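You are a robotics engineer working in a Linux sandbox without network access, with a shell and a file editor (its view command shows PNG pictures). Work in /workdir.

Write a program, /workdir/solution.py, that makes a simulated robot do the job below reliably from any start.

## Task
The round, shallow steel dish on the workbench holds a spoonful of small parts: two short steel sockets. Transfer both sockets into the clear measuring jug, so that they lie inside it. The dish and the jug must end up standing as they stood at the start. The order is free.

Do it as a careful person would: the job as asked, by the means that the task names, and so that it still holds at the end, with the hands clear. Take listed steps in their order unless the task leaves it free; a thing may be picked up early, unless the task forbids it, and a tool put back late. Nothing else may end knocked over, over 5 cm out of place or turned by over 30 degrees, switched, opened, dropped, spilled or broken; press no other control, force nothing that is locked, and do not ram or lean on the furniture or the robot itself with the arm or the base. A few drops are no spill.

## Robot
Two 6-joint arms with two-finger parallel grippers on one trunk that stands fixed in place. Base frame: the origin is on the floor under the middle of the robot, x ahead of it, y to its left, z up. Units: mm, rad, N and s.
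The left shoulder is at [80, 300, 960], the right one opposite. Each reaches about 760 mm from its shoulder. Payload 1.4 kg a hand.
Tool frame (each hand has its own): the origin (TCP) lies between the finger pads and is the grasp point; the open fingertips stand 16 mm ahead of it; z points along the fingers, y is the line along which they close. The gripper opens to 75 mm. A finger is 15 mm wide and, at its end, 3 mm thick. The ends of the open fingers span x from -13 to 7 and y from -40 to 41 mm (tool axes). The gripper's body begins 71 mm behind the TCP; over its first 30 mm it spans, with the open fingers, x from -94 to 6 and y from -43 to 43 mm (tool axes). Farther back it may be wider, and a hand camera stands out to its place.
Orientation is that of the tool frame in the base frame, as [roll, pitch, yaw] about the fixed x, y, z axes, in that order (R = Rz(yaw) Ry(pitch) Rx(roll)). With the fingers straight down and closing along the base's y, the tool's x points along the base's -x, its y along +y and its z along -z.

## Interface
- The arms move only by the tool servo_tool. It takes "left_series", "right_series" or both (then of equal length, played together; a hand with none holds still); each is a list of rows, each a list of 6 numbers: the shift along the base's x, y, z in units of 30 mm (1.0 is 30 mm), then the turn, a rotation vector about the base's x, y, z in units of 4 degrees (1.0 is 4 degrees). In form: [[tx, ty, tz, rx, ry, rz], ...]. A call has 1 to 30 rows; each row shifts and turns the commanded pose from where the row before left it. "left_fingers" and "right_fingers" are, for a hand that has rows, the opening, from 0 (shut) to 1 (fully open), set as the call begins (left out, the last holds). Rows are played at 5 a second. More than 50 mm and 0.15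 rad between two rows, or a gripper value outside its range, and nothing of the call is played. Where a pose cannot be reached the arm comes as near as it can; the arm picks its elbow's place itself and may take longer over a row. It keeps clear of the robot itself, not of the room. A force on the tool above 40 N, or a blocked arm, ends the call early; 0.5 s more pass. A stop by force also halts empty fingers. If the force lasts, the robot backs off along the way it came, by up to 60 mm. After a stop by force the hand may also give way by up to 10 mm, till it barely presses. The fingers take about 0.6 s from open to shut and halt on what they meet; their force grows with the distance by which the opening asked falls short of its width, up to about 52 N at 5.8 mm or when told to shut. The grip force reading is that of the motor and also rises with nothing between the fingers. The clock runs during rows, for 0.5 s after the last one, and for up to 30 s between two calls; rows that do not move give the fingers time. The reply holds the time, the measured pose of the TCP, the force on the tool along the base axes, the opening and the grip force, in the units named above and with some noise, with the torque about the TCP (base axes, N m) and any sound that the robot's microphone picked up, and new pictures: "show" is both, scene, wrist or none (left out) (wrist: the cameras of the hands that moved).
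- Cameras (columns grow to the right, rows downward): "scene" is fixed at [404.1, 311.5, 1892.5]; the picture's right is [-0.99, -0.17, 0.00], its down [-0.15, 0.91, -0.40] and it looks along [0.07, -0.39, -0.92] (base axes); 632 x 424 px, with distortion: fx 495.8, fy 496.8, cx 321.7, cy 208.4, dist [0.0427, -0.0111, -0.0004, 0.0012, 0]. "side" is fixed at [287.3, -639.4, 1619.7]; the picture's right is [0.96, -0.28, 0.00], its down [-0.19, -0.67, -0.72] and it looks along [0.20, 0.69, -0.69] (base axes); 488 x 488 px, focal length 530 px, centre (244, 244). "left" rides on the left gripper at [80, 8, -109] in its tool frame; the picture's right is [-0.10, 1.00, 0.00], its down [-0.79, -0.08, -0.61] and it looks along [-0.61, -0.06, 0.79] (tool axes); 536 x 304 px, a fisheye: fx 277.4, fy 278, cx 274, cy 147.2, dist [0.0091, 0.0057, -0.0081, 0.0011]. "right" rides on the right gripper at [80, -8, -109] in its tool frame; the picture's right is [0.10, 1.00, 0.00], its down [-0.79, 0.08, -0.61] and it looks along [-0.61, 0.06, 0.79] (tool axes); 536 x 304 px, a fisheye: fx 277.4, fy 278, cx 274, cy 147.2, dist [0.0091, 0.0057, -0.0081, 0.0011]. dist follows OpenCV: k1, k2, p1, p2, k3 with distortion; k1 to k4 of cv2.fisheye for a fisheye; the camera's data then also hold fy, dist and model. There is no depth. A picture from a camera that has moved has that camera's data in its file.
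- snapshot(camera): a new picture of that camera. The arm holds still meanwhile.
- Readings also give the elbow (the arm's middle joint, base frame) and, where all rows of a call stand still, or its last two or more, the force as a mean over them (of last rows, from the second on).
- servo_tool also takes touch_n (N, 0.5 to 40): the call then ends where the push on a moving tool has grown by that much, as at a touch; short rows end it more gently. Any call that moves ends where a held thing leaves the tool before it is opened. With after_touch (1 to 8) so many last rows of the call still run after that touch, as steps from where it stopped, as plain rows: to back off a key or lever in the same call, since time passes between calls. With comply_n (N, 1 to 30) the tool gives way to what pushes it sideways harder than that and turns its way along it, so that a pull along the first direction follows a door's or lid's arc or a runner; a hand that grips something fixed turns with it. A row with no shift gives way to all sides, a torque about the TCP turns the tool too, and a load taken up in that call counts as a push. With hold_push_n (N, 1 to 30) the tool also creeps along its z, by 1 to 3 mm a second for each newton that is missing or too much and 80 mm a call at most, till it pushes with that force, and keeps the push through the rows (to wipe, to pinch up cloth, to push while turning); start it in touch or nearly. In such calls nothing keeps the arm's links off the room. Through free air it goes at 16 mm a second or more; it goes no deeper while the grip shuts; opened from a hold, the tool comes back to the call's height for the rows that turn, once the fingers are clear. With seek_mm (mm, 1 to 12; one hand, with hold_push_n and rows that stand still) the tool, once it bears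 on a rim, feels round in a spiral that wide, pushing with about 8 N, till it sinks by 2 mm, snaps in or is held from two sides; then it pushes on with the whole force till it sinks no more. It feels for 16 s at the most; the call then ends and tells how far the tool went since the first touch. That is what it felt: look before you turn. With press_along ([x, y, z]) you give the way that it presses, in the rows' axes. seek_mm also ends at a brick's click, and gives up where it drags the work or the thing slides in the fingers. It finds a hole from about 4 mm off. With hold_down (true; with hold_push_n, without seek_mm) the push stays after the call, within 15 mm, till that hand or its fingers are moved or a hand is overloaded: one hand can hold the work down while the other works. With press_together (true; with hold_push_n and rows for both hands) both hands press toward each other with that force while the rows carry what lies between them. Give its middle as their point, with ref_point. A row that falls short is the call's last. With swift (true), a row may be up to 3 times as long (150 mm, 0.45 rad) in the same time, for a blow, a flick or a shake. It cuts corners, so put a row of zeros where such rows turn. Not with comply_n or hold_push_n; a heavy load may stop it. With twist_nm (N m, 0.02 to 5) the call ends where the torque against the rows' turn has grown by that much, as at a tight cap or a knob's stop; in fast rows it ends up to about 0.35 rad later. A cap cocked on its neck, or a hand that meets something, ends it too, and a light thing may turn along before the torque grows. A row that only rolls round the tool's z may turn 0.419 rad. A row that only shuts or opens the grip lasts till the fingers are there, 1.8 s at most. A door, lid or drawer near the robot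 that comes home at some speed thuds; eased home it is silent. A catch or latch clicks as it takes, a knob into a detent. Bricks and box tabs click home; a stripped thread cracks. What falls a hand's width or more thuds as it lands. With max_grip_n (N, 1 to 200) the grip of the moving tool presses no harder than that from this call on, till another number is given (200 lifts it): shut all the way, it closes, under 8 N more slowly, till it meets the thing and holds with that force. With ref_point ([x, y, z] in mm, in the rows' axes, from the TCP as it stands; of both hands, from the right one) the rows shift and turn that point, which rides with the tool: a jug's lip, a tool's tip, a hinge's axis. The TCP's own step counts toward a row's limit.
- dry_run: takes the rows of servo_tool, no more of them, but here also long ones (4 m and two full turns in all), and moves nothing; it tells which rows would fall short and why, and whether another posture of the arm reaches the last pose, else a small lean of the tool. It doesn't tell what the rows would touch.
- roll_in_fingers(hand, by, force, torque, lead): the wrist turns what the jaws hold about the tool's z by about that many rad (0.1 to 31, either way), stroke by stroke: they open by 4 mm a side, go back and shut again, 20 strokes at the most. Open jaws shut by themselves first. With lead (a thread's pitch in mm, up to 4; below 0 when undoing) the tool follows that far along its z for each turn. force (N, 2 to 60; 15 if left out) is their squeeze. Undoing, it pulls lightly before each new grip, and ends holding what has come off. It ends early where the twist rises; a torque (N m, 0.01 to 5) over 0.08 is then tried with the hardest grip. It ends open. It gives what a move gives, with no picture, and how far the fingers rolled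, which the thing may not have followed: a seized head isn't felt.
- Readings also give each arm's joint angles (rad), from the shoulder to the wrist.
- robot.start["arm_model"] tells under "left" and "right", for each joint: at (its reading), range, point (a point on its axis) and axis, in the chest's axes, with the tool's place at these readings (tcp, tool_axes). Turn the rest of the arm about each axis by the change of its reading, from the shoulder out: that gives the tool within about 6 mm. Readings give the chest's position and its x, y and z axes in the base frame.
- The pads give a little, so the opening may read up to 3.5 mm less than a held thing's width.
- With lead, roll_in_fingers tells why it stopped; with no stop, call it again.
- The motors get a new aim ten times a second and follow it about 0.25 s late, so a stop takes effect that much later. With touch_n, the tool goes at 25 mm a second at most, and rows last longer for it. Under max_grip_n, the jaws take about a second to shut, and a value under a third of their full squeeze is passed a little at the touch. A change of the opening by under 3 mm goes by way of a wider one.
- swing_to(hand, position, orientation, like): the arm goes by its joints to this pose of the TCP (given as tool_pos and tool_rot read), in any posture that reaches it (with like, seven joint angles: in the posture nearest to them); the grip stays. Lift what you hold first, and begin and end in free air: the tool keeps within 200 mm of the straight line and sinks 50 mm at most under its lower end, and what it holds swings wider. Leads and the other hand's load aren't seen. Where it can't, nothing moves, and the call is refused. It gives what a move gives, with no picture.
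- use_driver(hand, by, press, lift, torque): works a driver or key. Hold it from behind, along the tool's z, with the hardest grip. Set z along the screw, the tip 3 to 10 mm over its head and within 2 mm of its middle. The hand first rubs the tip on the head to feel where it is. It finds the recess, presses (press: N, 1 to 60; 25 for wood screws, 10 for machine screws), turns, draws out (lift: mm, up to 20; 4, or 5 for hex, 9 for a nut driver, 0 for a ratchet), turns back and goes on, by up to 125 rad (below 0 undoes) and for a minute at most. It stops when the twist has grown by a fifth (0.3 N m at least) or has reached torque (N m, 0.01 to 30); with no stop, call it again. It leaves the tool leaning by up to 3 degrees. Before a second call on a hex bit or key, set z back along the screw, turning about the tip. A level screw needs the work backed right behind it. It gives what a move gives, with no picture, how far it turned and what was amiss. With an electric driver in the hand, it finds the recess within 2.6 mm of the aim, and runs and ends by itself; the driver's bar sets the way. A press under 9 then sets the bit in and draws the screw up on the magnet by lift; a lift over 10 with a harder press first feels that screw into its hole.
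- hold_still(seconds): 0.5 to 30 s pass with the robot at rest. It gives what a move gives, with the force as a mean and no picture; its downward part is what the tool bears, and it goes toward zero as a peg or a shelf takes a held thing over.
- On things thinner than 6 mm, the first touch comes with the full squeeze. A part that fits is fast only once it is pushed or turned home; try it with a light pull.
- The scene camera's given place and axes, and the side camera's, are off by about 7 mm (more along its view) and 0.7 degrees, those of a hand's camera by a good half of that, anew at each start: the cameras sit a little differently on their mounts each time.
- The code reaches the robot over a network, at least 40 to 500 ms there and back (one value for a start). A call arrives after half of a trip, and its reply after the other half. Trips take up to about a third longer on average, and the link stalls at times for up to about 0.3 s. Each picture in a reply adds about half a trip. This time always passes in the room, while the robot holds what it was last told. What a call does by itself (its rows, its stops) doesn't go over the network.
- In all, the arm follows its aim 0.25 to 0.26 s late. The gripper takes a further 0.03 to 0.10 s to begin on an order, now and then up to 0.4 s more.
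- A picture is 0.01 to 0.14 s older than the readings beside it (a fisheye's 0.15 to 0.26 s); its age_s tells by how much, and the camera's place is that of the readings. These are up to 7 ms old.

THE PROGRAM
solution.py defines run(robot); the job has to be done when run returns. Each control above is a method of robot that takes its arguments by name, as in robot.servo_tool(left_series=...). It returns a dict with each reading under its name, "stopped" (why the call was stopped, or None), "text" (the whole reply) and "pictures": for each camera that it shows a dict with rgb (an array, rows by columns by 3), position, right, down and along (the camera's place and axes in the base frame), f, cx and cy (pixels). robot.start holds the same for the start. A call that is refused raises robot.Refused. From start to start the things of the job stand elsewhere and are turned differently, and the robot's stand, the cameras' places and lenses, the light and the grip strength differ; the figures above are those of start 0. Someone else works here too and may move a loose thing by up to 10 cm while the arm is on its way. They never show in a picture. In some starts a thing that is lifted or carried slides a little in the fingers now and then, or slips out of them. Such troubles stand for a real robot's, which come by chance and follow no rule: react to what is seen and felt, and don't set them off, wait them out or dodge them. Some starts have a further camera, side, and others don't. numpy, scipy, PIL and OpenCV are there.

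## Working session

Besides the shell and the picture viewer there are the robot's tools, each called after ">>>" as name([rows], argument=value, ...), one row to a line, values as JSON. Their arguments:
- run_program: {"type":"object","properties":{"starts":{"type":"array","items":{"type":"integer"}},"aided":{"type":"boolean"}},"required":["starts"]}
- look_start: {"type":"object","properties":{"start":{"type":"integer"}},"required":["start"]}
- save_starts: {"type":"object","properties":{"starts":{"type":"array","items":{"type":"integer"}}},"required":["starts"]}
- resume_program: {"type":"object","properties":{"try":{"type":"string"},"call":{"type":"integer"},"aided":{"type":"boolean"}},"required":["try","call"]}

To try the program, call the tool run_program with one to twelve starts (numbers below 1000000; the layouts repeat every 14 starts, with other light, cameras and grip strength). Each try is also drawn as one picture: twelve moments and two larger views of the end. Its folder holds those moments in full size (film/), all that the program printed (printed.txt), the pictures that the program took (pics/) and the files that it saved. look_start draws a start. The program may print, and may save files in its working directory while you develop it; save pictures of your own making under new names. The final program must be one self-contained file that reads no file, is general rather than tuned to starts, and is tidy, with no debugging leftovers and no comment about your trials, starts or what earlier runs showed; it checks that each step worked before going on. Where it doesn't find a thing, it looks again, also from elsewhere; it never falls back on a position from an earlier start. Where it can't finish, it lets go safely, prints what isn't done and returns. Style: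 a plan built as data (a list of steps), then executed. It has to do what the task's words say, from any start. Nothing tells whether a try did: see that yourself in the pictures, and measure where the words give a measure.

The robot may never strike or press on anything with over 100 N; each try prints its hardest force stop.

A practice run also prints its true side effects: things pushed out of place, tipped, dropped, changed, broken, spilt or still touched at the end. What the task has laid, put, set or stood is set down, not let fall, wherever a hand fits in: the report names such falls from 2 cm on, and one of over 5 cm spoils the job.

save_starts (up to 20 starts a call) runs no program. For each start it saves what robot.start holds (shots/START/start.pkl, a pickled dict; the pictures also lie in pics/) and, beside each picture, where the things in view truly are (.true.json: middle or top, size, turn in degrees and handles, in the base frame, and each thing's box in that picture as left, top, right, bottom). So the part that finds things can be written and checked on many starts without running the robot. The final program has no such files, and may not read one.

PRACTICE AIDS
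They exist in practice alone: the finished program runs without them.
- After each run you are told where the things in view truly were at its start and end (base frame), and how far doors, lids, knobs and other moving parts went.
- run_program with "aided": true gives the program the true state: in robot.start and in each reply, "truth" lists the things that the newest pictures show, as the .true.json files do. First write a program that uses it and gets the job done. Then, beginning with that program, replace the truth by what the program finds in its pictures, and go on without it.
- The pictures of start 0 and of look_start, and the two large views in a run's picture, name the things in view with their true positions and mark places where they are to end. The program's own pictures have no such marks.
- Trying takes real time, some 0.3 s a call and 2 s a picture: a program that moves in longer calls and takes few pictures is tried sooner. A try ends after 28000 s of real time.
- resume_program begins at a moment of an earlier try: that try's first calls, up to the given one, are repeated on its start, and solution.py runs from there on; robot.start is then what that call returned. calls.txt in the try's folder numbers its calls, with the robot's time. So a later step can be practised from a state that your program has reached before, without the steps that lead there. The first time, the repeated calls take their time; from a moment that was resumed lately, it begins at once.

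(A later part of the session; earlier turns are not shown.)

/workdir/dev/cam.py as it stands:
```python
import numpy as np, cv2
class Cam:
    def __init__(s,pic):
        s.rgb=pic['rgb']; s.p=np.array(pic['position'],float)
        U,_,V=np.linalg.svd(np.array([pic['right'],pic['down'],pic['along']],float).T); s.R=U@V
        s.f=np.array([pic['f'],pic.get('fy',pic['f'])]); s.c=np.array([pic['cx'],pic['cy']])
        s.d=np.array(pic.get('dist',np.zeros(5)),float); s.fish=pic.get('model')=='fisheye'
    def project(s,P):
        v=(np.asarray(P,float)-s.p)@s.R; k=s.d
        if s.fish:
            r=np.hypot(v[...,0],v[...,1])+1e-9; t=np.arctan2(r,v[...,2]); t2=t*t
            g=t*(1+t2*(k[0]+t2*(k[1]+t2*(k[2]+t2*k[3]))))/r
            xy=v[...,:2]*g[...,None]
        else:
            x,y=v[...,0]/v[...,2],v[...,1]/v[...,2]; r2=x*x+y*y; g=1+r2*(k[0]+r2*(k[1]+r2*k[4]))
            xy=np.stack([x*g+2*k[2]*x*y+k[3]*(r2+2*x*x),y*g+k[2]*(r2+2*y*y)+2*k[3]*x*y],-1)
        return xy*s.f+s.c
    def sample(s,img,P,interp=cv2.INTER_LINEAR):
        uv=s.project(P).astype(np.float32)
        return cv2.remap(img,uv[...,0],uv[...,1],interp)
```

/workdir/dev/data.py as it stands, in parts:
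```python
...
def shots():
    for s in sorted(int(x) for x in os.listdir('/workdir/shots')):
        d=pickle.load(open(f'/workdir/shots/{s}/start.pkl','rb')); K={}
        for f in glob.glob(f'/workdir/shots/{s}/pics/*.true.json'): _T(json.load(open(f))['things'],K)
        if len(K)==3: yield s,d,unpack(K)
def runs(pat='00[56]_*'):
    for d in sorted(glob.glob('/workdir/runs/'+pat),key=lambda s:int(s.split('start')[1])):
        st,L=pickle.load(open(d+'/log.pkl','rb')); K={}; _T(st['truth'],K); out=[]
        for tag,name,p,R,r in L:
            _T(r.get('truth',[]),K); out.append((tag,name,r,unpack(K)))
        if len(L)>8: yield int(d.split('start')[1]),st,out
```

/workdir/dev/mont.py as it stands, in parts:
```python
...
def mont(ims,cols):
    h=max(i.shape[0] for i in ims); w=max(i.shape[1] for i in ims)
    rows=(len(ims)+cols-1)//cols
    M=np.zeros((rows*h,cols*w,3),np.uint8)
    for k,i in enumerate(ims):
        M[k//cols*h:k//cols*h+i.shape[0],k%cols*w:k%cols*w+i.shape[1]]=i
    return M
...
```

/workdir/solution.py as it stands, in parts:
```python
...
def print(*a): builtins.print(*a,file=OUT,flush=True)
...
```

View /workdir/dev/c.png

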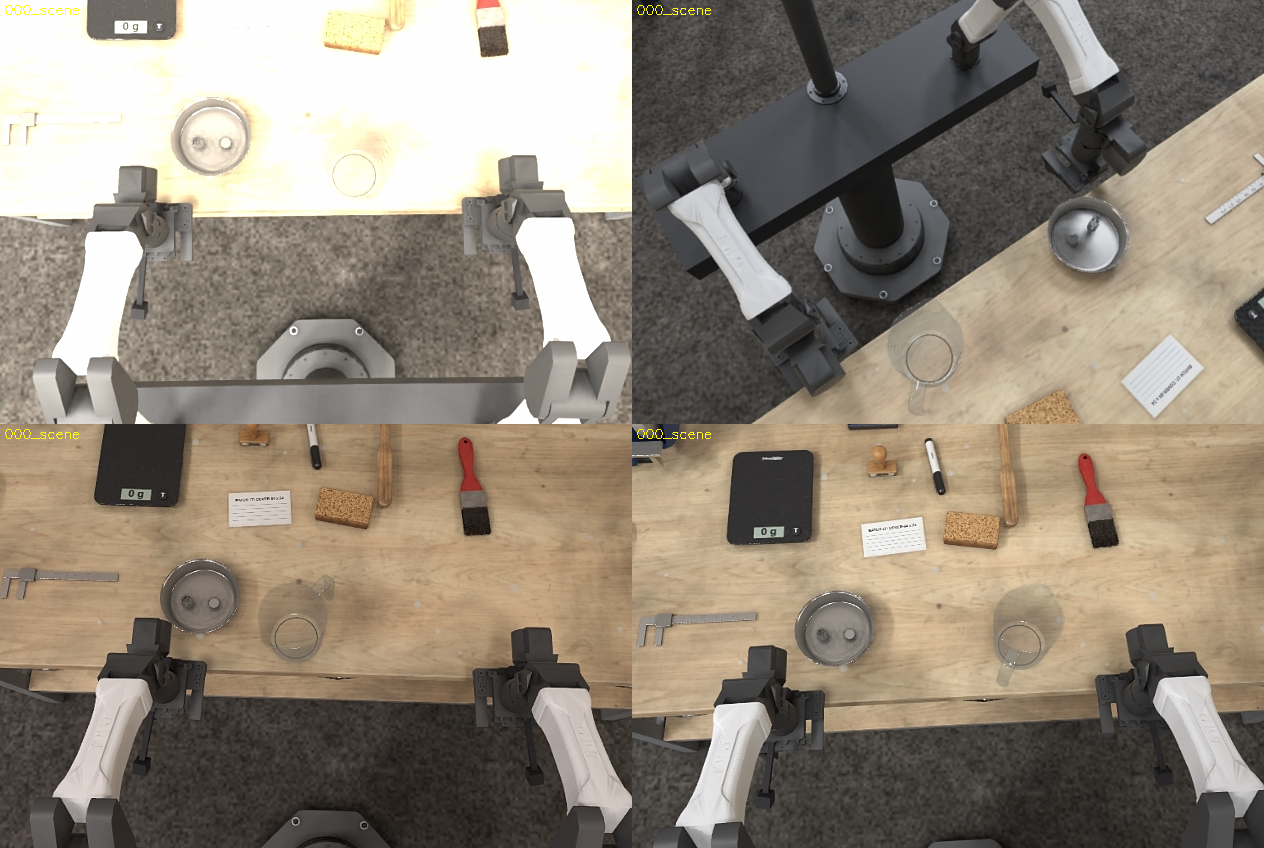

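>>> save_starts(starts=[40,41,42,43,44,45,46,47,48,49,50,51,52,53,54,55,56,57,58,59])

```text
shots/40: start.pkl, pics/000_scene.true.json, pics/000_right.true.json, pics/000_left.true.json, pics/000_side.true.json
shots/41: start.pkl, pics/000_scene.true.json, pics/000_right.true.json, pics/000_left.true.json, pics/000_side.true.json
shots/42: start.pkl, pics/000_scene.true.json, pics/000_right.true.json, pics/000_left.true.json, pics/000_side.true.json
shots/43: start.pkl, pics/000_scene.true.json, pics/000_right.true.json, pics/000_left.true.json, pics/000_side.true.json
shots/44: start.pkl, pics/000_scene.true.json, pics/000_right.true.json, pics/000_left.true.json, pics/000_side.true.json
shots/45: start.pkl, pics/000_scene.true.json, pics/000_right.true.json, pics/000_left.true.json, pics/000_side.true.json
shots/46: start.pkl, pics/000_scene.true.json, pics/000_right.true.json, pics/000_left.true.json, pics/000_side.true.json
shots/47: start.pkl, pics/000_scene.true.json, pics/000_right.true.json, pics/000_left.true.json, pics/000_side.true.json
shots/48: start.pkl, pics/000_scene.true.json, pics/000_right.true.json, pics/000_left.true.json, pics/000_side.true.json
shots/49: start.pkl, pics/000_scene.true.json, pics/000_right.true.json, pics/000_left.true.json, pics/000_side.true.json
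shots/50: start.pkl, pics/000_scene.true.json, pics/000_right.true.json, pics/000_left.true.json, pics/000_side.true.json
shots/51: start.pkl, pics/000_scene.true.json, pics/000_right.true.json, pics/000_left.true.json, pics/000_side.true.json
shots/52: start.pkl, pics/000_scene.true.json, pics/000_right.true.json, pics/000_left.true.json, pics/000_side.true.json
shots/53: start.pkl, pics/000_scene.true.json, pics/000_right.true.json, pics/000_left.true.json, pics/000_side.true.json
shots/54: start.pkl, pics/000_scene.true.json, pics/000_right.true.json, pics/000_left.true.json, pics/000_side.true.json
shots/55: start.pkl, pics/000_scene.true.json, pics/000_right.true.json, pics/000_left.true.json, pics/000_side.true.json
shots/56: start.pkl, pics/000_scene.true.json, pics/000_right.true.json, pics/000_left.true.json, pics/000_side.true.json
shots/57: start.pkl, pics/000_scene.true.json, pics/000_right.true.json, pics/000_left.true.json, pics/000_side.true.json
shots/58: start.pkl, pics/000_scene.true.json, pics/000_right.true.json, pics/000_left.true.json, pics/000_side.true.json
shots/59: start.pkl, pics/000_scene.true.json, pics/000_right.true.json, pics/000_left.true.json, pics/000_side.true.json
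```

>>> save_starts(starts=[60,61,62,63,64,65,66,67,68,69,70,71,72,73,74,75,76,77,78,79])

```text
shots/60: start.pkl, pics/000_scene.true.json, pics/000_right.true.json, pics/000_left.true.json, pics/000_side.true.json
shots/61: start.pkl, pics/000_scene.true.json, pics/000_right.true.json, pics/000_left.true.json, pics/000_side.true.json
shots/62: start.pkl, pics/000_scene.true.json, pics/000_right.true.json, pics/000_left.true.json, pics/000_side.true.json
shots/63: start.pkl, pics/000_scene.true.json, pics/000_right.true.json, pics/000_left.true.json, pics/000_side.true.json
shots/64: start.pkl, pics/000_scene.true.json, pics/000_right.true.json, pics/000_left.true.json, pics/000_side.true.json
shots/65: start.pkl, pics/000_scene.true.json, pics/000_right.true.json, pics/000_left.true.json, pics/000_side.true.json
shots/66: start.pkl, pics/000_scene.true.json, pics/000_right.true.json, pics/000_left.true.json, pics/000_side.true.json
shots/67: start.pkl, pics/000_scene.true.json, pics/000_right.true.json, pics/000_left.true.json, pics/000_side.true.json
shots/68: start.pkl, pics/000_scene.true.json, pics/000_right.true.json, pics/000_left.true.json, pics/000_side.true.json
shots/69: start.pkl, pics/000_scene.true.json, pics/000_right.true.json, pics/000_left.true.json, pics/000_side.true.json
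shots/70: start.pkl, pics/000_scene.true.json, pics/000_right.true.json, pics/000_left.true.json, pics/000_side.true.json
shots/71: start.pkl, pics/000_scene.true.json, pics/000_right.true.json, pics/000_left.true.json, pics/000_side.true.json
shots/72: start.pkl, pics/000_scene.true.json, pics/000_right.true.json, pics/000_left.true.json, pics/000_side.true.json
shots/73: start.pkl, pics/000_scene.true.json, pics/000_right.true.json, pics/000_left.true.json, pics/000_side.true.json
shots/74: start.pkl, pics/000_scene.true.json, pics/000_right.true.json, pics/000_left.true.json, pics/000_side.true.json
shots/75: start.pkl, pics/000_scene.true.json, pics/000_right.true.json, pics/000_left.true.json, pics/000_side.true.json
shots/76: start.pkl, pics/000_scene.true.json, pics/000_right.true.json, pics/000_left.true.json, pics/000_side.true.json
shots/77: start.pkl, pics/000_scene.true.json, pics/000_right.true.json, pics/000_left.true.json, pics/000_side.true.json
shots/78: start.pkl, pics/000_scene.true.json, pics/000_right.true.json, pics/000_left.true.json, pics/000_side.true.json
shots/79: start.pkl, pics/000_scene.true.json, pics/000_right.true.json, pics/000_left.true.json, pics/000_side.true.json
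```

```bash
cd /workdir; cat > dev/scene2.py <<'E'
import sys,time; sys.path.insert(0,'/workdir/dev')
from cam import *; from data import *
np.set_printoptions(precision=1,suppress=True,linewidth=160)
XS=np.arange(360,920,1.); YS=np.arange(-560,560,1.)
def plan(cam,img,z):
    X,Y=np.meshgrid(XS,YS,indexing='ij'); uv=cam.project(np.stack([X,Y,X*0+z],-1)).astype(np.float32)
    return cv2.remap(img,uv[...,0],uv[...,1],cv2.INTER_CUBIC,borderMode=cv2.BORDER_REPLICATE)
def shifted(im,dx,dy): return cv2.warpAffine(im,np.float32([[1,0,dy],[0,1,dx]]),im.shape[::-1],flags=cv2.INTER_LINEAR|cv2.WARP_INVERSE_MAP,borderMode=cv2.BORDER_REPLICATE)
def vote(im,radius,gap,resp,n=48):
    out=0
    for a in np.arange(n)*2*np.pi/n:
        c,s=np.cos(a),np.sin(a)
        out=out+resp(*[shifted(im,c*r,s*r) for r in(radius-gap,radius,radius+gap)])
    return out/n
def peaks(m,k=2,rad=30):
    m=m.copy(); o=[]
    for _ in range(k):
        i,j=np.unravel_index(m.argmax(),m.shape); o.append((np.array([XS[i],YS[j]]),float(m[i,j]))); m[max(0,i-rad):i+rad,max(0,j-rad):j+rad]=-9
    return o
def dish(cam,R=75):
    f=np.log(cam.rgb.astype(np.float32)+10)
    return vote(plan(cam,f[...,0]-.6*f[...,2],922),R,3.5,lambda i,m,o:np.tanh((o-i)/.12))
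def jug(cam,R=40.3,gap=2.5):
    f=np.log(cam.rgb.astype(np.float32).mean(2)+10)
    return vote(plan(cam,f,885),R,gap,lambda i,m,o:np.tanh((np.minimum(i,o)-m)/.04))
if __name__=='__main__':
    D=[(s,d['pictures']['scene'],T) for s,d,T in shots()]
    t=time.time(); rows=[]
    for s,p,T in D:
        c=Cam(p); d=peaks(dish(c)); j=peaks(jug(c))
        ed,ej=d[0][0]-T['dish'][:2],j[0][0]-T['jug'][:2]
        rows.append([s,*ed,d[0][1],d[1][1],j[0][1],j[1][1],*(ej-ed),np.median(c.rgb.max(2))])
    print((time.time()-t)/len(D)); rows=np.array(rows); np.set_printoptions(precision=2)
    print(rows[np.argsort(rows[:,3]-rows[:,4])[:5]]); print(rows[np.argsort(rows[:,5]-rows[:,6])[:8]]); print(rows.mean(0),rows.std(0),np.abs(rows).max(0),sep='\n')
E
python3 dev/scene2.py
```

```text
1.2013203859329225
[[ 28.    15.   -12.     0.6    0.44   0.98   0.01  -8.21   9.58  86.  ]
 [ 25.     5.     7.     0.52   0.31   0.97   0.07  -0.73   0.64 251.  ]
 [ 70.    17.   -18.     0.67   0.43   0.95  -0.02 -11.21  11.58  78.  ]
 [ 17.    26.   -18.     0.63   0.37   0.92   0.03 -12.56  11.61  78.  ]
 [  0.     6.    -4.     0.74   0.41   1.     0.04  -5.21   2.58  85.  ]]
[[ 49.     9.     8.     0.89   0.37   0.61   0.03  -4.24  -5.96 141.  ]
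 [  7.     3.     5.     0.94   0.35   0.81   0.13  -1.24  -6.96 164.  ]
 [ 59.    -4.     9.     0.91   0.35   0.88   0.03  -2.56   3.61 148.  ]
 [ 19.    -4.     2.     0.83   0.37   0.97   0.1   -1.34   2.56 152.  ]
 [ 20.     2.   -23.     0.93   0.44   0.95   0.06  -1.21  -1.98 193.  ]
 [ 25.     5.     7.     0.52   0.31   0.97   0.07  -0.73   0.64 251.  ]
 [ 58.    -6.   -22.     0.92   0.39   0.89  -0.     1.94  -1.31 138.  ]
 [ 17.    26.   -18.     0.63   0.37   0.92   0.03 -12.56  11.61  78.  ]]
[ 39.5    0.94  -0.54   0.88   0.39   0.97   0.03  -0.84   0.92 139.03]
[23.09  9.29 10.24  0.08  0.04  0.05  0.03  3.26  3.07 33.51]
[ 79.    26.    23.     0.96   0.49   1.     0.13  12.56  11.61 251.  ]
```

```bash
cd /workdir; cat > dev/fing.py <<'E'
import sys; sys.path.insert(0,'/workdir/dev')
from cam import *; from data import *; from mont import mont
from scipy.spatial.transform import Rotation as Rot
def toolcam(r,hand):
    c=Cam(r['pictures'][hand]); p=np.array(r[hand+'_tool_pos']); R=Rot.from_euler('xyz',r[hand+'_tool_rot']).as_matrix()
    c.p=(c.p-p)@R; c.R=R.T@c.R; return c
if __name__=='__main__':
  ims=[]; sc=4
  Z,Y=np.meshgrid(np.arange(35,-65,-1/sc),np.arange(-80,80,1/sc),indexing='ij'); P=np.stack([Y*0+6,Y,Z],-1)
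  acc={}
  for s,st,L in runs():
    for want in('lookA','lookB'):
        tag,_,r,T=[l for l in L if l[0]==want][0]; c=toolcam(r,'left')
        acc.setdefault(want,[]).append(c.sample(c.rgb,P,cv2.INTER_CUBIC)[...,::-1])
    print(s,c.p.round(1),c.f,c.c,r['left_finger_gap'])
  for k in acc:
    for im in(acc[k][10],np.mean(acc[k],0)):
        im=(255*(im/255.)**.55).astype(np.uint8)
        for z in range(30,-65,-10):
            for y in range(-70,80,10): cv2.circle(im,(int((y+80)*sc),int((35-z)*sc)),1 if y*z else 2,(0,255,0),-1)
        ims.append(im)
  cv2.imwrite('dev/c.png',mont(ims,2))
E
python3 dev/fing.py | head -4
```

```text
0 [  80.1    8.3 -109.3] [277.4 278. ] [274.  147.2] 45.1
1 [  79.4    8.5 -109.3] [277.4 278. ] [274.  147.2] 44.9
2 [  79.7    7.3 -108.9] [277.4 278. ] [274.  147.2] 45.2
4 [  80.1    8.6 -109.1] [277.4 278. ] [274.  147.2] 45.2
```

View /workdir/dev/c.png

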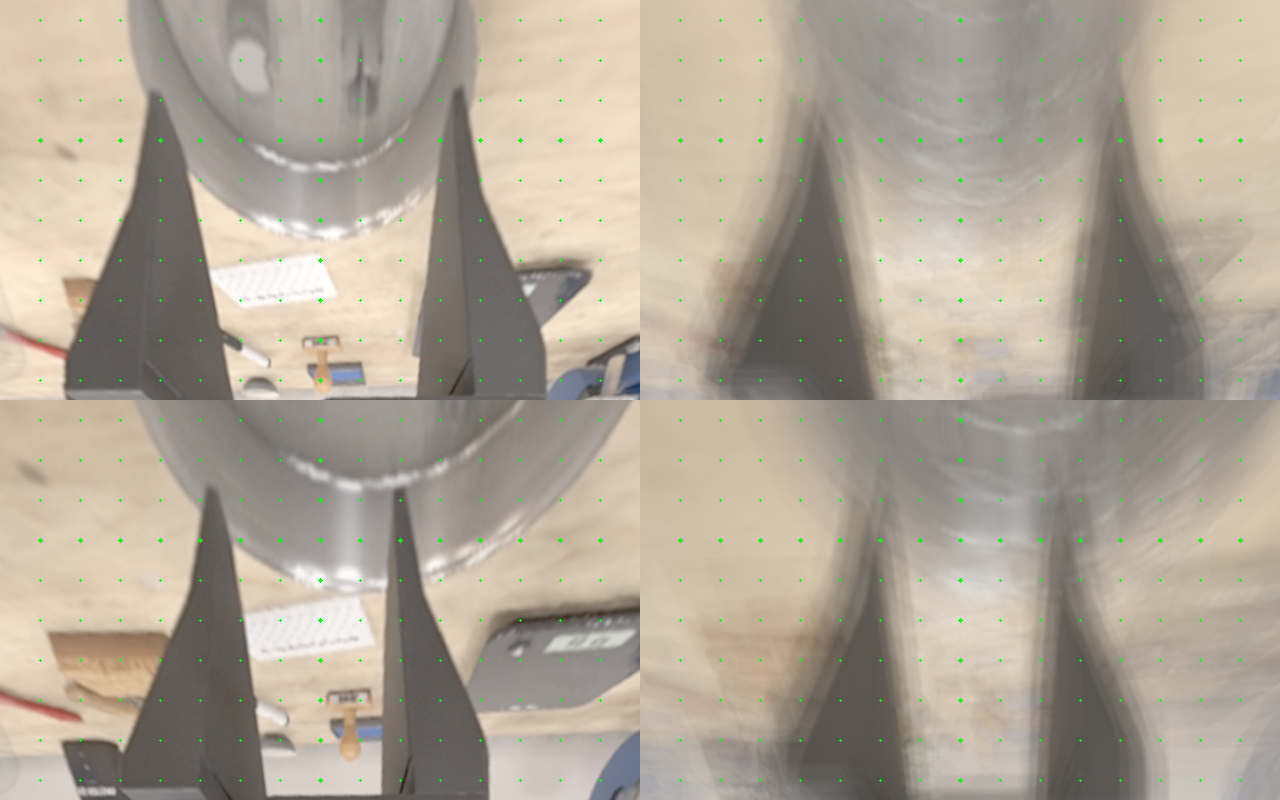

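```bash
cd /workdir; cat > dev/fit.py <<'E'
import sys,copy,time; sys.path.insert(0,'/workdir/dev')
from cam import *; from data import *; from mont import mont; from fing import toolcam
from scipy.spatial.transform import Rotation as Rot
from scipy.optimize import least_squares
np.set_printoptions(precision=1,suppress=True,linewidth=170)
def rotv(v): return Rot.from_rotvec(v).as_matrix()
def moved(cam,x):
    c=copy.copy(cam); c.p=cam.p+x[:3]; c.R=rotv(x[3:])@cam.R; return c
def at(img,uv):
    uv=np.asarray(uv,np.float32); f=uv.reshape(-1,2); n=len(f); w=1024; pad=-n%w
    f=np.vstack([f,np.zeros((pad,2),np.float32)]).reshape(-1,w,2)
    return cv2.remap(img,f,None,cv2.INTER_LINEAR,borderValue=np.nan).ravel()[:n].reshape(uv.shape[:-1])
def poly(pts,step=2.):
    pts=np.array(pts,float); P=[];T=[]
    for a,b in zip(pts[:-1],pts[1:]):
        n=max(1,int(np.linalg.norm(b-a)/step)); P+= [a+(b-a)*(k+.5)/n for k in range(n)]; T+=[(b-a)/np.linalg.norm(b-a)]*n
    return np.stack([np.array(P),np.array(P)+T],1)
def circle(c,r,n=96):
    a=np.arange(n)[:,None]*2*np.pi/n+[0,.01]
    return np.stack([c[0]+r*np.cos(a),c[1]+r*np.sin(a),c[2]+0*a],-1)
def outline(cam,edge):
    uv=cam.project(edge); t=uv[:,1]-uv[:,0]; t/=np.linalg.norm(t,axis=1)[:,None]
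    return uv[:,0],np.c_[-t[:,1],t[:,0]]
def step_up(img,uv,n,gap): return np.nan_to_num(at(img,uv+gap*n)-at(img,uv-gap*n))
def refine(cam0,x,edge,img,sigma,reaches,soft):
    for reach in reaches:
        uv,n=outline(moved(cam0,x),edge); d=np.arange(-reach,reach+.1,.25)
        g=step_up(img,uv[:,None]+d[:,None]*n[:,None],n[:,None],1.)
        k=(g*np.exp(-.5*(d/reach)**2)).argmax(1); st=g[np.arange(len(k)),k]
        w=np.sqrt(np.tanh(np.maximum(st,0)/soft))*((k>0)&(k<len(d)-1)); tgt=uv+d[k][:,None]*n
        def res(y):
            e=((moved(cam0,y*sigma).project(edge[:,0])-tgt)*n).sum(1); s=.15*reach+.3
            return np.r_[w*np.sign(e)*s*np.sqrt(np.log1p((e/s)**2)),y*.7]
        x=least_squares(res,x/sigma,method='lm').x*sigma
    e=((moved(cam0,x).project(edge[:,0])-tgt)*n).sum(1)
    return x,e,w
FING=np.array([(6,25,-50),(6,8,-15),(6,2.5,15),(4,0,16),(-5,0,15),(-50,0,-25)],float)
def finger_outlines(gap,F=None):
    F=FING if F is None else F
    a=F+[0,gap/2,0]; return [a,(a*[1,-1,1])[::-1]]
def lum(cam): return np.log(cam.rgb.astype(np.float32).mean(2)+25)
def calib(c,gap,F=None,N=None):
    edge=np.vstack([poly(f) for f in finger_outlines(gap,F)])
    img=cv2.GaussianBlur(np.minimum(lum(c),9),(0,0),.7)
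    uv,n=outline(c,edge); s=np.arange(-26,27,1.5); sh=np.stack(np.meshgrid(s,s),-1).reshape(-1,2)
    best=(-9,)
    for dz in(-10,-5,0,5,10):
        x=np.r_[c.R[:,2]*dz,0,0,0]; uv,n=outline(moved(c,x),edge)
        sc=np.tanh(step_up(img,uv+sh[:,None],n,2.)/.4).mean(1); k=sc.argmax()
        if sc[k]>best[0]: best=(sc[k],x+np.r_[c.R[:,:2]@(-sh[k]/c.f*(125-dz)),0,0,0])
    x,e,w=refine(c,best[1],edge,img,np.r_[4,4,4,.004,.004,.004],(5,3,2),.2)
    return x,e,w,best[0],edge
if __name__=='__main__':
    X=[]
    for s,st,L in runs():
        out=[]
        for want in('lookA','lookB','near'):
            for tag,_,r,T in [l for l in L if l[0]==want][:2]:
                c=toolcam(r,'left'); x,e,w,sc,edge=calib(c,r['left_finger_gap']); out.append(np.r_[x[:3],sc*10,np.median(np.abs(e))])
        print(s,out[0],out[1],out[2],out[4]); X.append(out[0])
    print(np.mean(X,0),np.std(X,0))
E
python3 dev/fit.py
```

```text
0 [-1.  -6.3  8.7  7.3  0.5] [-1.2 -6.6  8.3  7.4  0.6] [-1.3 -5.8  8.7  7.5  0.5] [-1.4 -6.3  9.2  7.   0.5]
1 [ 2.3 -2.7 -2.   7.4  0.4] [ 2.3 -2.9 -2.   7.5  0.5] [ 1.6 -2.6 -0.3  7.9  0.5] [ 1.8 -2.9 -0.8  7.9  0.5]
2 [-2.5  1.6  3.6  7.1  0.8] [-2.7  1.4  3.8  7.4  0.8] [-3.   1.3  3.4  7.9  0.6] [-3.1  1.3  3.5  7.7  0.6]
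4 [-6.7  3.  10.4  6.8  0.5] [-6.9  2.6 11.   6.8  0.5] [-7.5  3.  11.9  6.9  0.5] [-7.   2.8 11.2  6.7  0.6]
5 [-1.  -5.1 -1.   7.1  0.6] [-0.7 -4.8 -1.4  7.3  0.5] [-1.9 -5.   0.1  7.9  0.5] [-2.1 -5.1  1.   7.4  0.5]
6 [-1.2  3.   7.6  7.7  0.6] [-1.6  2.9  7.9  7.9  0.6] [-1.9  2.4  8.6  7.9  0.6] [-1.7  2.7  8.   7.9  0.5]
7 [-2.1 -2.5  6.   6.9  0.6] [-2.  -2.2  5.8  7.   0.5] [-2.6 -2.4  7.3  7.5  0.6] [-3.  -2.6  7.   7.1  0.6]
8 [ 0.7 -6.2  3.7  6.4  0.5] [ 0.9 -6.2  3.9  6.2  0.5] [ 0.2 -6.3  5.3  7.1  0.5] [ 0.1 -6.5  5.9  6.8  0.6]
9 [-7.3 -1.7  1.2  7.7  0.5] [-7.4 -1.8  1.6  7.3  0.6] [-7.5 -2.   2.7  7.4  0.6] [-7.1 -1.7  2.3  7.3  0.6]
10 [-0.9  0.2  3.   8.   0.5] [-0.4  0.3  2.8  8.   0.6] [-1.5  0.4  3.3  7.3  0.5] [-1.2  0.3  3.   7.4  0.5]
11 [1.3 3.  2.4 7.6 0.5] [0.8 3.1 3.2 7.6 0.6] [0.4 3.3 3.1 7.6 0.6] [0.6 3.3 3.6 7.5 0.6]
12 [-2.6  1.5 -0.4  7.4  0.5] [-3.   1.4 -0.4  7.6  0.6] [-3.3  0.9  0.4  7.7  0.5] [-3.   1.1 -0.2  7.5  0.6]
13 [ 0.4 -1.6  5.1  7.2  0.6] [ 0.4 -1.2  5.2  7.   0.4] [ 0.4 -1.5  6.1  7.2  0.6] [ 0.1 -1.7  6.8  7.6  0.6]
15 [-1.5  0.7  9.1  7.   0.6] [-1.9  0.7  9.6  7.   0.6] [-2.6  0.6 10.3  7.1  0.6] [-3.1  0.6 10.6  7.   0.6]
17 [ 3.6  4.8 -1.9  7.5  0.6] [ 3.9  4.8 -1.5  7.5  0.6] [ 3.   4.6 -0.3  7.4  0.5] [2.9 4.9 0.2 7.3 0.6]
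[-1.2 -0.6  3.7  7.3  0.5] [2.8 3.4 3.9 0.4 0.1]
```

```bash
cd /workdir; cat > dev/fit2.py <<'E'
from fit import *
D=[]
for s,st,L in runs():
    for want in('lookA','lookB'):
        r=[l for l in L if l[0]==want][0][2]; D.append((toolcam(r,'left'),r['left_finger_gap']))
n0=len(D)
for s,d,T in shots():
    if s>=18:
        for h in('left','right'): D.append((toolcam(d,h),d[h+'_finger_gap']))
F=np.array([(6,25,-50),(6,8,-15),(6,2.5,15),(-5,0,15),(-13,0,5),(-50,0,-25)],float)
for it in range(5):
    obs=[];X=[]
    for c,g in D:
        x,e,w,sc,edge=calib(c,g,F)
        if sc<.5: continue
        m=moved(c,x); uv,n=outline(m,edge); k=(w>.7)&(np.abs(e)<3)
        obs.append((c,x,g,(uv-e[:,None]*n)[k])); X.append(x)
    X=np.array(X); print(it,len(X),X.mean(0)[:3],X.std(0)[:3],np.median(X,0)[:3])
    mu=X.mean(0)
    def build(p):
        G=F.copy(); G[0,1]=p[0]; G[1,1:]=p[1:3]; G[2,1:]=p[3:5]; G[3,[0,2]]=p[5],p[4]; G[4,0]=p[6]; G[5,0]=p[7]; G[3:,1]=p[8]; return G
    def res(p):
        G=build(p); out=[]
        for c,x,g,pts in obs[::2]:
            m=moved(c,x-mu); V=np.array([m.project(f) for f in finger_outlines(g,G)]); A=V[:,:-1].reshape(-1,2); B=V[:,1:].reshape(-1,2)
            t=np.clip(((pts[:,None]-A)*(B-A)).sum(2)/((B-A)**2).sum(1),0,1); out.append(np.linalg.norm(pts[:,None]-A-t[...,None]*(B-A),axis=2).min(1))
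        return np.r_[np.concatenate(out),(p-p0)*1.]
    p0=np.r_[F[0,1],F[1,1:],F[2,1:],F[3,0],F[4,0],F[5,0],F[3,1]]
    r=least_squares(res,p0,loss='soft_l1',f_scale=.7); F=build(r.x); print(F.round(1).tolist(),np.median(np.abs(r.fun)))
ims=[]
for c,g in [D[20],D[7]]:
    x,e,w,sc,edge=calib(c,g,F); im=cv2.resize((255*(c.rgb[...,::-1]/255.)**.6).astype(np.uint8),None,fx=3,fy=3,interpolation=cv2.INTER_CUBIC)
    for u,v in moved(c,x).project(edge[:,0]): cv2.circle(im,(int(u*3+1.5),int(v*3+1.5)),1,(0,0,255),-1)
    ims.append(im[250:720,330:1400])
cv2.imwrite('/workdir/dev/c.png',mont(ims,1))
E
cd dev; time python3 fit2.py
```

```text
0 34 [-0.7 -0.3  3.1] [3.  3.2 3.9] [-0.7  0.4  2.4]
[[6.0, 24.3, -50.0], [6.0, 8.2, -13.0], [6.0, 2.6, 18.2], [-8.1, 1.7, 18.2], [-18.6, 1.7, 5.0], [-46.0, 1.7, -25.0]] 0.3921638609160611
1 90 [ 0.6  0.2 -0.9] [3.3 2.9 4.4] [ 0.8  0.6 -0.9]
[[6.0, 24.2, -50.0], [6.0, 7.8, -10.9], [6.0, 2.1, 20.0], [-8.7, 1.7, 20.0], [-20.6, 1.7, 5.0], [-42.4, 1.7, -25.0]] 0.3757445764758641
2 114 [0.  0.  0.5] [3.4 2.7 4.3] [0.2 0.4 0.6]
[[6.0, 24.3, -50.0], [6.0, 7.8, -10.3], [6.0, 2.2, 20.4], [-8.3, 1.8, 20.4], [-20.9, 1.8, 5.0], [-40.9, 1.8, -25.0]] 0.2188143063021704
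3 109 [0.5 0.  0. ] [3.4 2.8 4.4] [ 0.6  0.3 -0.1]
[[6.0, 24.2, -50.0], [6.0, 7.7, -10.2], [6.0, 2.2, 20.1], [-7.0, 1.5, 20.1], [-20.0, 1.5, 5.0], [-39.2, 1.5, -25.0]] 0.24061245304674456
4 105 [0.4 0.1 0.1] [3.4 2.8 4.4] [ 0.5  0.3 -0.1]
[[6.0, 24.1, -50.0], [6.0, 7.7, -10.2], [6.0, 2.1, 19.8], [-6.7, 1.4, 19.8], [-19.4, 1.4, 5.0], [-38.3, 1.4, -25.0]] 0.30245400030861125
real	1m40.648s
user	1m39.534s
sys	0m15.301s
```

View /workdir/dev/c.png

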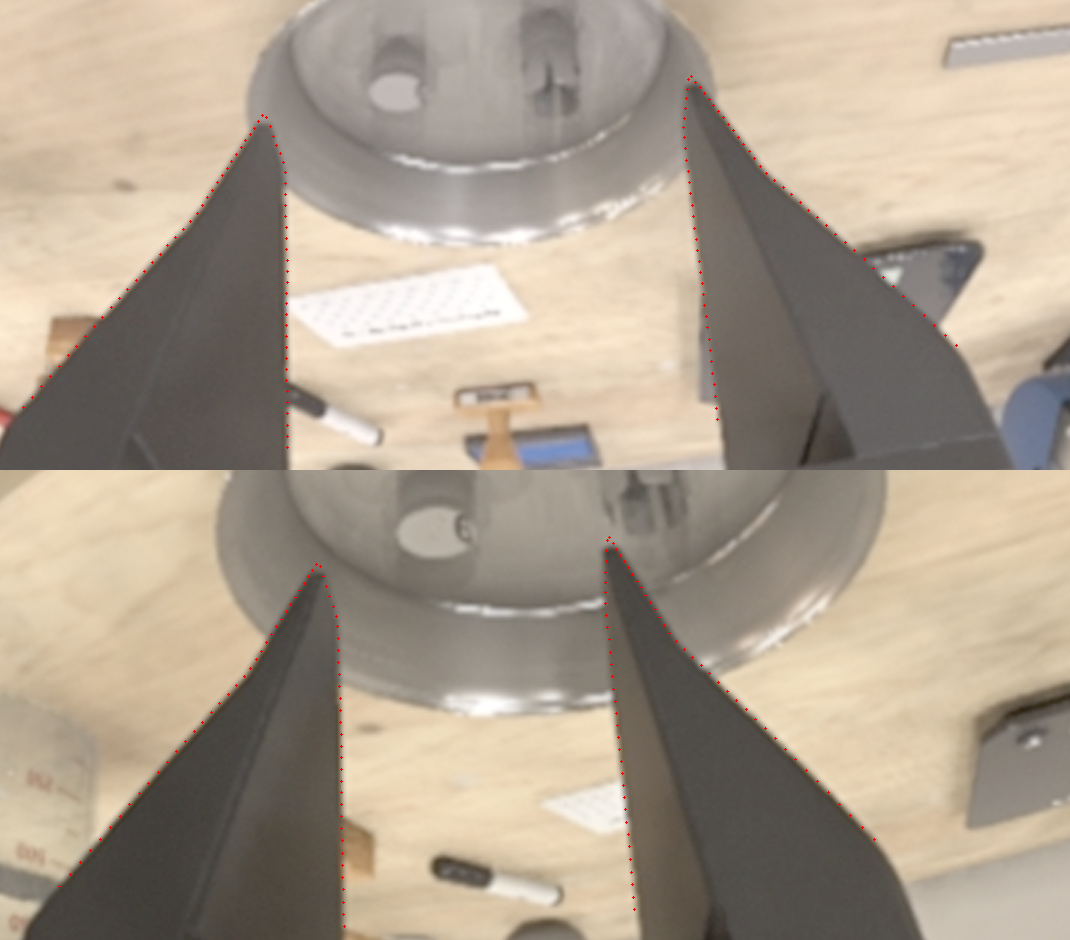

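```bash
cd /workdir/dev; cat > fit3.py <<'E'
from fit import *
import fit
F=np.array([(6,24.1,-50),(6,7.7,-10.2),(6,2.6,17),(-8,1.4,17),(-19.4,1.4,5),(-38.3,1.4,-25)])
fit.FING=F
def handcam(r,hand,mount):
    c=Cam(r['pictures'][hand]); t=toolcam(r,hand); m=moved(t,mount)
    Rt=c.R@t.R.T; c.p=c.p+Rt@(m.p-t.p); c.R=Rt@m.R
    mask=np.zeros(c.rgb.shape[:2],np.uint8)
    for f in finger_outlines(r[hand+'_finger_gap']):
        uv=m.project(f); uv=np.vstack([uv,[uv[-1,0],400],[uv[0,0],400]]); cv2.fillPoly(mask,[np.round(uv).astype(np.int32)],1)
    mask[215:]=1
    c.mask=cv2.dilate(mask,np.ones((5,5),np.uint8))>0
    return c
def wood(c):
    f=c.rgb.astype(np.float32); f=cv2.GaussianBlur(f,(0,0),.8)
    g=np.log(f[...,0]+20)-WB*np.log(f[...,2]+20)
    if hasattr(c,'mask'): g[c.mask]=np.nan
    return g
WB=.75; RAD=75.
def fit_dish(c,cen,span=48):
    cen=np.r_[cen[:2],922]; edge=circle(cen,RAD); img=wood(c)
    uv,n=outline(c,edge)
    if ((uv-uv.mean(0))*n).sum()<0: edge=edge[:,::-1]
    s=np.arange(-span,span+1,3.); sh=np.stack(np.meshgrid(s,s),-1).reshape(-1,2); best=(-9,)
    u=cen-c.p; u[2]=0; u/=np.linalg.norm(u)
    for dr in(-24,-12,0,12,24):
      for dz in(-20,-10,0,10,20):
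        m=moved(c,np.r_[u*dr+[0,0,dz],0,0,0]); a,b=cen-c.p,cen-m.p; w0=np.cross(a,b)/np.linalg.norm(a)/np.linalg.norm(b)
        x=np.r_[u*dr+[0,0,dz],w0]; m=moved(c,x); uv,n=outline(m,edge[::2])
        sc=np.tanh(step_up(img,uv+sh[:,None],n,3.)/.15).mean(1); k=sc.argmax()
        if sc[k]>best[0]:
            du,dv=sh[k]/c.f; best=(sc[k],x+np.r_[0,0,0,m.R@[dv,-du,0]])
    x,e,w=refine(c,best[1],edge,img,np.r_[15,15,15,.06,.06,.06],(8,5,3,2),.06)
    return x,e,w,best[0],edge
def mounts(L):
    r=[l for l in L if l[0]=='lookA'][0][2]; return calib(toolcam(r,'left'),r['left_finger_gap'])[0]
if __name__=='__main__':
    out=[]
    for s,st,L in runs():
        mount=mounts(L); line=''; cnt=0
        for tag,_,r,T in L:
            if tag not in('lookA','lookB','near','at') : continue
            c=handcam(r,'left',mount); x,e,w,sc,edge=fit_dish(c,T['dish']); m=moved(c,x)
            tp=np.array(r['left_tool_pos']); tt=m.p+rotv(x[3:])@(tp-c.p)
            good=np.mean((w>.6)&(np.abs(e)<1)); cnt+=1
            if cnt<5: line+=f' | {tag} {sc:.2f} {good:.2f} {tt-tp} {np.degrees(x[3:])}'
            out.append((s,tag,m,T,sc,good,tt,tp))
        print(s,line)
    pickle.dump(out,open('fits.pkl','wb'))
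    print(sorted([(round(o[5],2),round(float(o[4]),2),o[0],o[1]) for o in out if o[1]!='at'])[:8])
E
time python3 fit3.py | sed 's/np.float64//g'
```

```text
0  | lookA 0.65 0.80 [-0.9 -0.8  5.5] [-0.9  1.1  0. ] | lookB 0.73 0.88 [0.1 1.1 2.8] [-0.9  0.7  0.2] | near 0.71 0.84 [-0.4  0.1  1.7] [-0.9  0.7 -0. ] | at 0.61 0.79 [-0.6 -0.   1.5] [-0.9  0.5 -0.1]
1  | lookA 0.67 0.83 [ 0.4 -0.3  4.2] [ 1.8 -3.2 -0.5] | lookB 0.68 0.85 [-0.6 -1.6  5.7] [ 1.6 -3.  -0.4] | near 0.51 0.72 [-0.6 -3.6  7.2] [ 1.6 -3.6 -0.5] | at 0.39 0.46 [-5.8 -7.3  8.9] [ 0.1 -2.9 -0.8]
2  | lookA 0.59 0.71 [ -5.3  10.6 -16.1] [3.  4.5 0.9] | lookB 0.69 0.76 [-0.   6.9 -8.5] [2.2 2.6 0.6] | near 0.62 0.74 [-1.3  7.  -9.6] [2.3 2.6 0.5] | at 0.58 0.77 [-1.1  6.6 -9.5] [2.1 2.7 0.4]
4  | lookA 0.49 0.60 [-2.8  5.5 -3.8] [1.6 5.3 0.6] | lookB 0.59 0.78 [ 0.6  8.4 -8.1] [2.1 5.1 0.8] | near 0.61 0.77 [-0.7 10.2 -9.9] [2.1 4.9 0.8] | at 0.53 0.70 [ -1.7  10.1 -10.3] [1.9 4.6 0.6]
5  | lookA 0.73 0.88 [-2.7 -0.4  8.7] [-1.1 -3.3  0.1] | lookB 0.66 0.92 [-2.2  0.3  9.9] [-0.9 -3.1  0.1] | near 0.51 0.84 [-2.9  1.5  7.6] [-0.9 -3.2  0.2] | at 0.44 0.79 [-2.8  1.5  9.2] [-1.  -3.2  0.3]
6  | lookA 0.81 0.98 [ 2.2 -5.1 16.5] [ 1.7 -4.  -1. ] | lookB 0.57 0.81 [-5.  -1.1 -2. ] [ 3.2 -1.1 -0.6] | near 0.54 0.83 [-0.8 -1.6  5.8] [ 2.8 -2.6 -0.5] | at 0.50 0.66 [-3.8 -2.2  8.7] [ 1.5 -2.  -0.4]
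7  | lookA 0.63 0.77 [-1.1  2.   1.4] [-1.7  2.2  0.6] | lookB 0.71 0.89 [-0.7  3.1 -0.7] [-1.4  2.3  0.5] | near 0.61 0.84 [-0.4  3.1 -1.4] [-1.5  2.2  0.4] | at 0.44 0.72 [-0.4  4.1 -1.9] [-1.5  2.2  0.4]
8  | lookA 0.72 0.90 [-2.3 -2.3  7.1] [ 0.7 -2.8 -0.5] | lookB 0.74 0.94 [-1.3 -2.   7.3] [ 1.1 -2.6 -0.4] | near 0.54 0.88 [-1.7 -1.8  5.7] [ 1.1 -2.7 -0.3] | at 0.41 0.54 [-5.4 -3.1  9.1] [-0.5 -2.7 -0.2]
9  | lookA 0.56 0.68 [-4.8 -1.1 -4.6] [ 4.   4.3 -0.9] | lookB 0.59 0.80 [-1.8  1.1 -7.7] [ 4.6  4.2 -0.5] | near 0.51 0.75 [-2.6  1.8 -9. ] [ 4.6  4.  -0.4] | at 0.41 0.44 [-8.4 -1.5  9.2] [-0.7 -7.5 -0.2]
10  | lookA 0.65 0.83 [-1.7  1.8  0.5] [0.7 0.4 0.1] | lookB 0.74 0.85 [-0.9  1.9 -1.6] [0.9 0.5 0.1] | near 0.76 0.85 [-0.4  2.1 -2.2] [0.9 0.6 0.1] | at 0.55 0.70 [-0.4  2.2 -2.6] [0.9 0.3 0.2]
11  | lookA 0.68 0.79 [-1.2  3.3  2.3] [-0.3  0.9  0.5] | lookB 0.72 0.88 [-1.3  2.5  0.9] [-0.   1.1  0.3] | near 0.70 0.84 [-1.5  2.   0.2] [-0.   1.   0.2] | at 0.61 0.72 [-1.7  1.9 -0.2] [-0.   1.   0.1]
12  | lookA 0.57 0.68 [-2.4  4.4 -2.8] [-0.5  4.9  0.8] | lookB 0.67 0.81 [-1.8  6.5 -4.8] [-0.3  4.8  0.8] | near 0.58 0.80 [-1.1  7.  -8.2] [-0.4  4.6  0.8] | at 0.46 0.73 [-1.4  7.4 -8. ] [-0.4  4.6  0.7]
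13  | lookA 0.74 0.90 [-0.9  0.5  3. ] [-0.8 -0.3  0.1] | lookB 0.76 0.89 [-0.6  1.3 -0.7] [-0.4  0.   0.2] | near 0.81 0.89 [-0.3  0.8 -0.3] [-0.3 -0.1  0.1] | at 0.41 0.56 [ 4.  -0.6 -0.7] [-0.3 -0.6 -0. ]
15  | lookA 0.76 0.90 [ 0.3 -1.2  5.5] [ 1.7 -3.1 -0.5] | lookB 0.71 0.89 [-0.4 -2.2  6.4] [ 1.7 -3.1 -0.5] | near 0.58 0.84 [-0.7 -2.4  5.6] [ 1.6 -3.  -0.5] | at 0.45 0.60 [-4.9 -5.2  9.5] [-0.2 -3.1 -0.5]
17  | lookA 0.55 0.74 [-1.1  2.   4.4] [-1.6  2.1  0.6] | lookB 0.60 0.78 [-1.5  2.1  0.6] [-1.6  1.5  0.4] | near 0.54 0.78 [-1.4  2.4 -0. ] [-1.6  1.7  0.4] | lookB 0.65 0.79 [-2.1 -0.7 -0.6] [-1.5  1.1  0.1]
[((0.6), 0.49, 4, 'lookA'), ((0.64), 0.73, 10, 'lookB'), ((0.67), 0.57, 2, 'lookA'), ((0.68), 0.54, 4, 'lookA'), ((0.68), 0.56, 9, 'lookA'), ((0.68), 0.57, 12, 'lookA'), ((0.68), 0.57, 17, 'near'), ((0.7), 0.56, 12, 'near')]
real	0m25.841s
user	0m25.560s
sys	0m0.656s
```

```bash
cd /workdir/dev; cat > ov.py <<'E'
from fit3 import *
def overlay(m,T,sc=2.5,extra=()):
    im=cv2.resize((255*(m.rgb[...,::-1]/255.)**.8).astype(np.uint8),None,fx=sc,fy=sc,interpolation=cv2.INTER_CUBIC)
    def dots(P,col):
        for u,v in m.project(P): cv2.circle(im,(int((u+.5)*sc),int((v+.5)*sc)),1,col,-1)
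    d=T['dish']; dots(circle([d[0],d[1],922],75,48)[:,0],(0,0,255)); dots(circle([d[0],d[1],894],60,36)[:,0],(0,255,0))
    for c,t,y in T['socks']:
        if np.linalg.norm(c-d)<70:
            for z in(894,908): dots(circle([c[0],c[1],z],10.5,10)[:,0],(0,255,255))
    u,v=m.project(d+[0,0,10])*sc
    return cv2.rotate(cv2.getRectSubPix(im,(680,400),(u,v)),cv2.ROTATE_180)
if __name__=='__main__':
    out=pickle.load(open('fits.pkl','rb')); ims=[]
    for s,tag in[(6,'lookA'),(6,'lookB'),(2,'lookA'),(4,'lookA'),(10,'lookB'),(13,'lookB')]:
        o=[o for o in out if o[0]==s and o[1]==tag][0]; ims.append(overlay(o[2],o[3]))
    cv2.imwrite('c.png',mont(ims,2))
E
python3 ov.py
```

```text
(no output)
```

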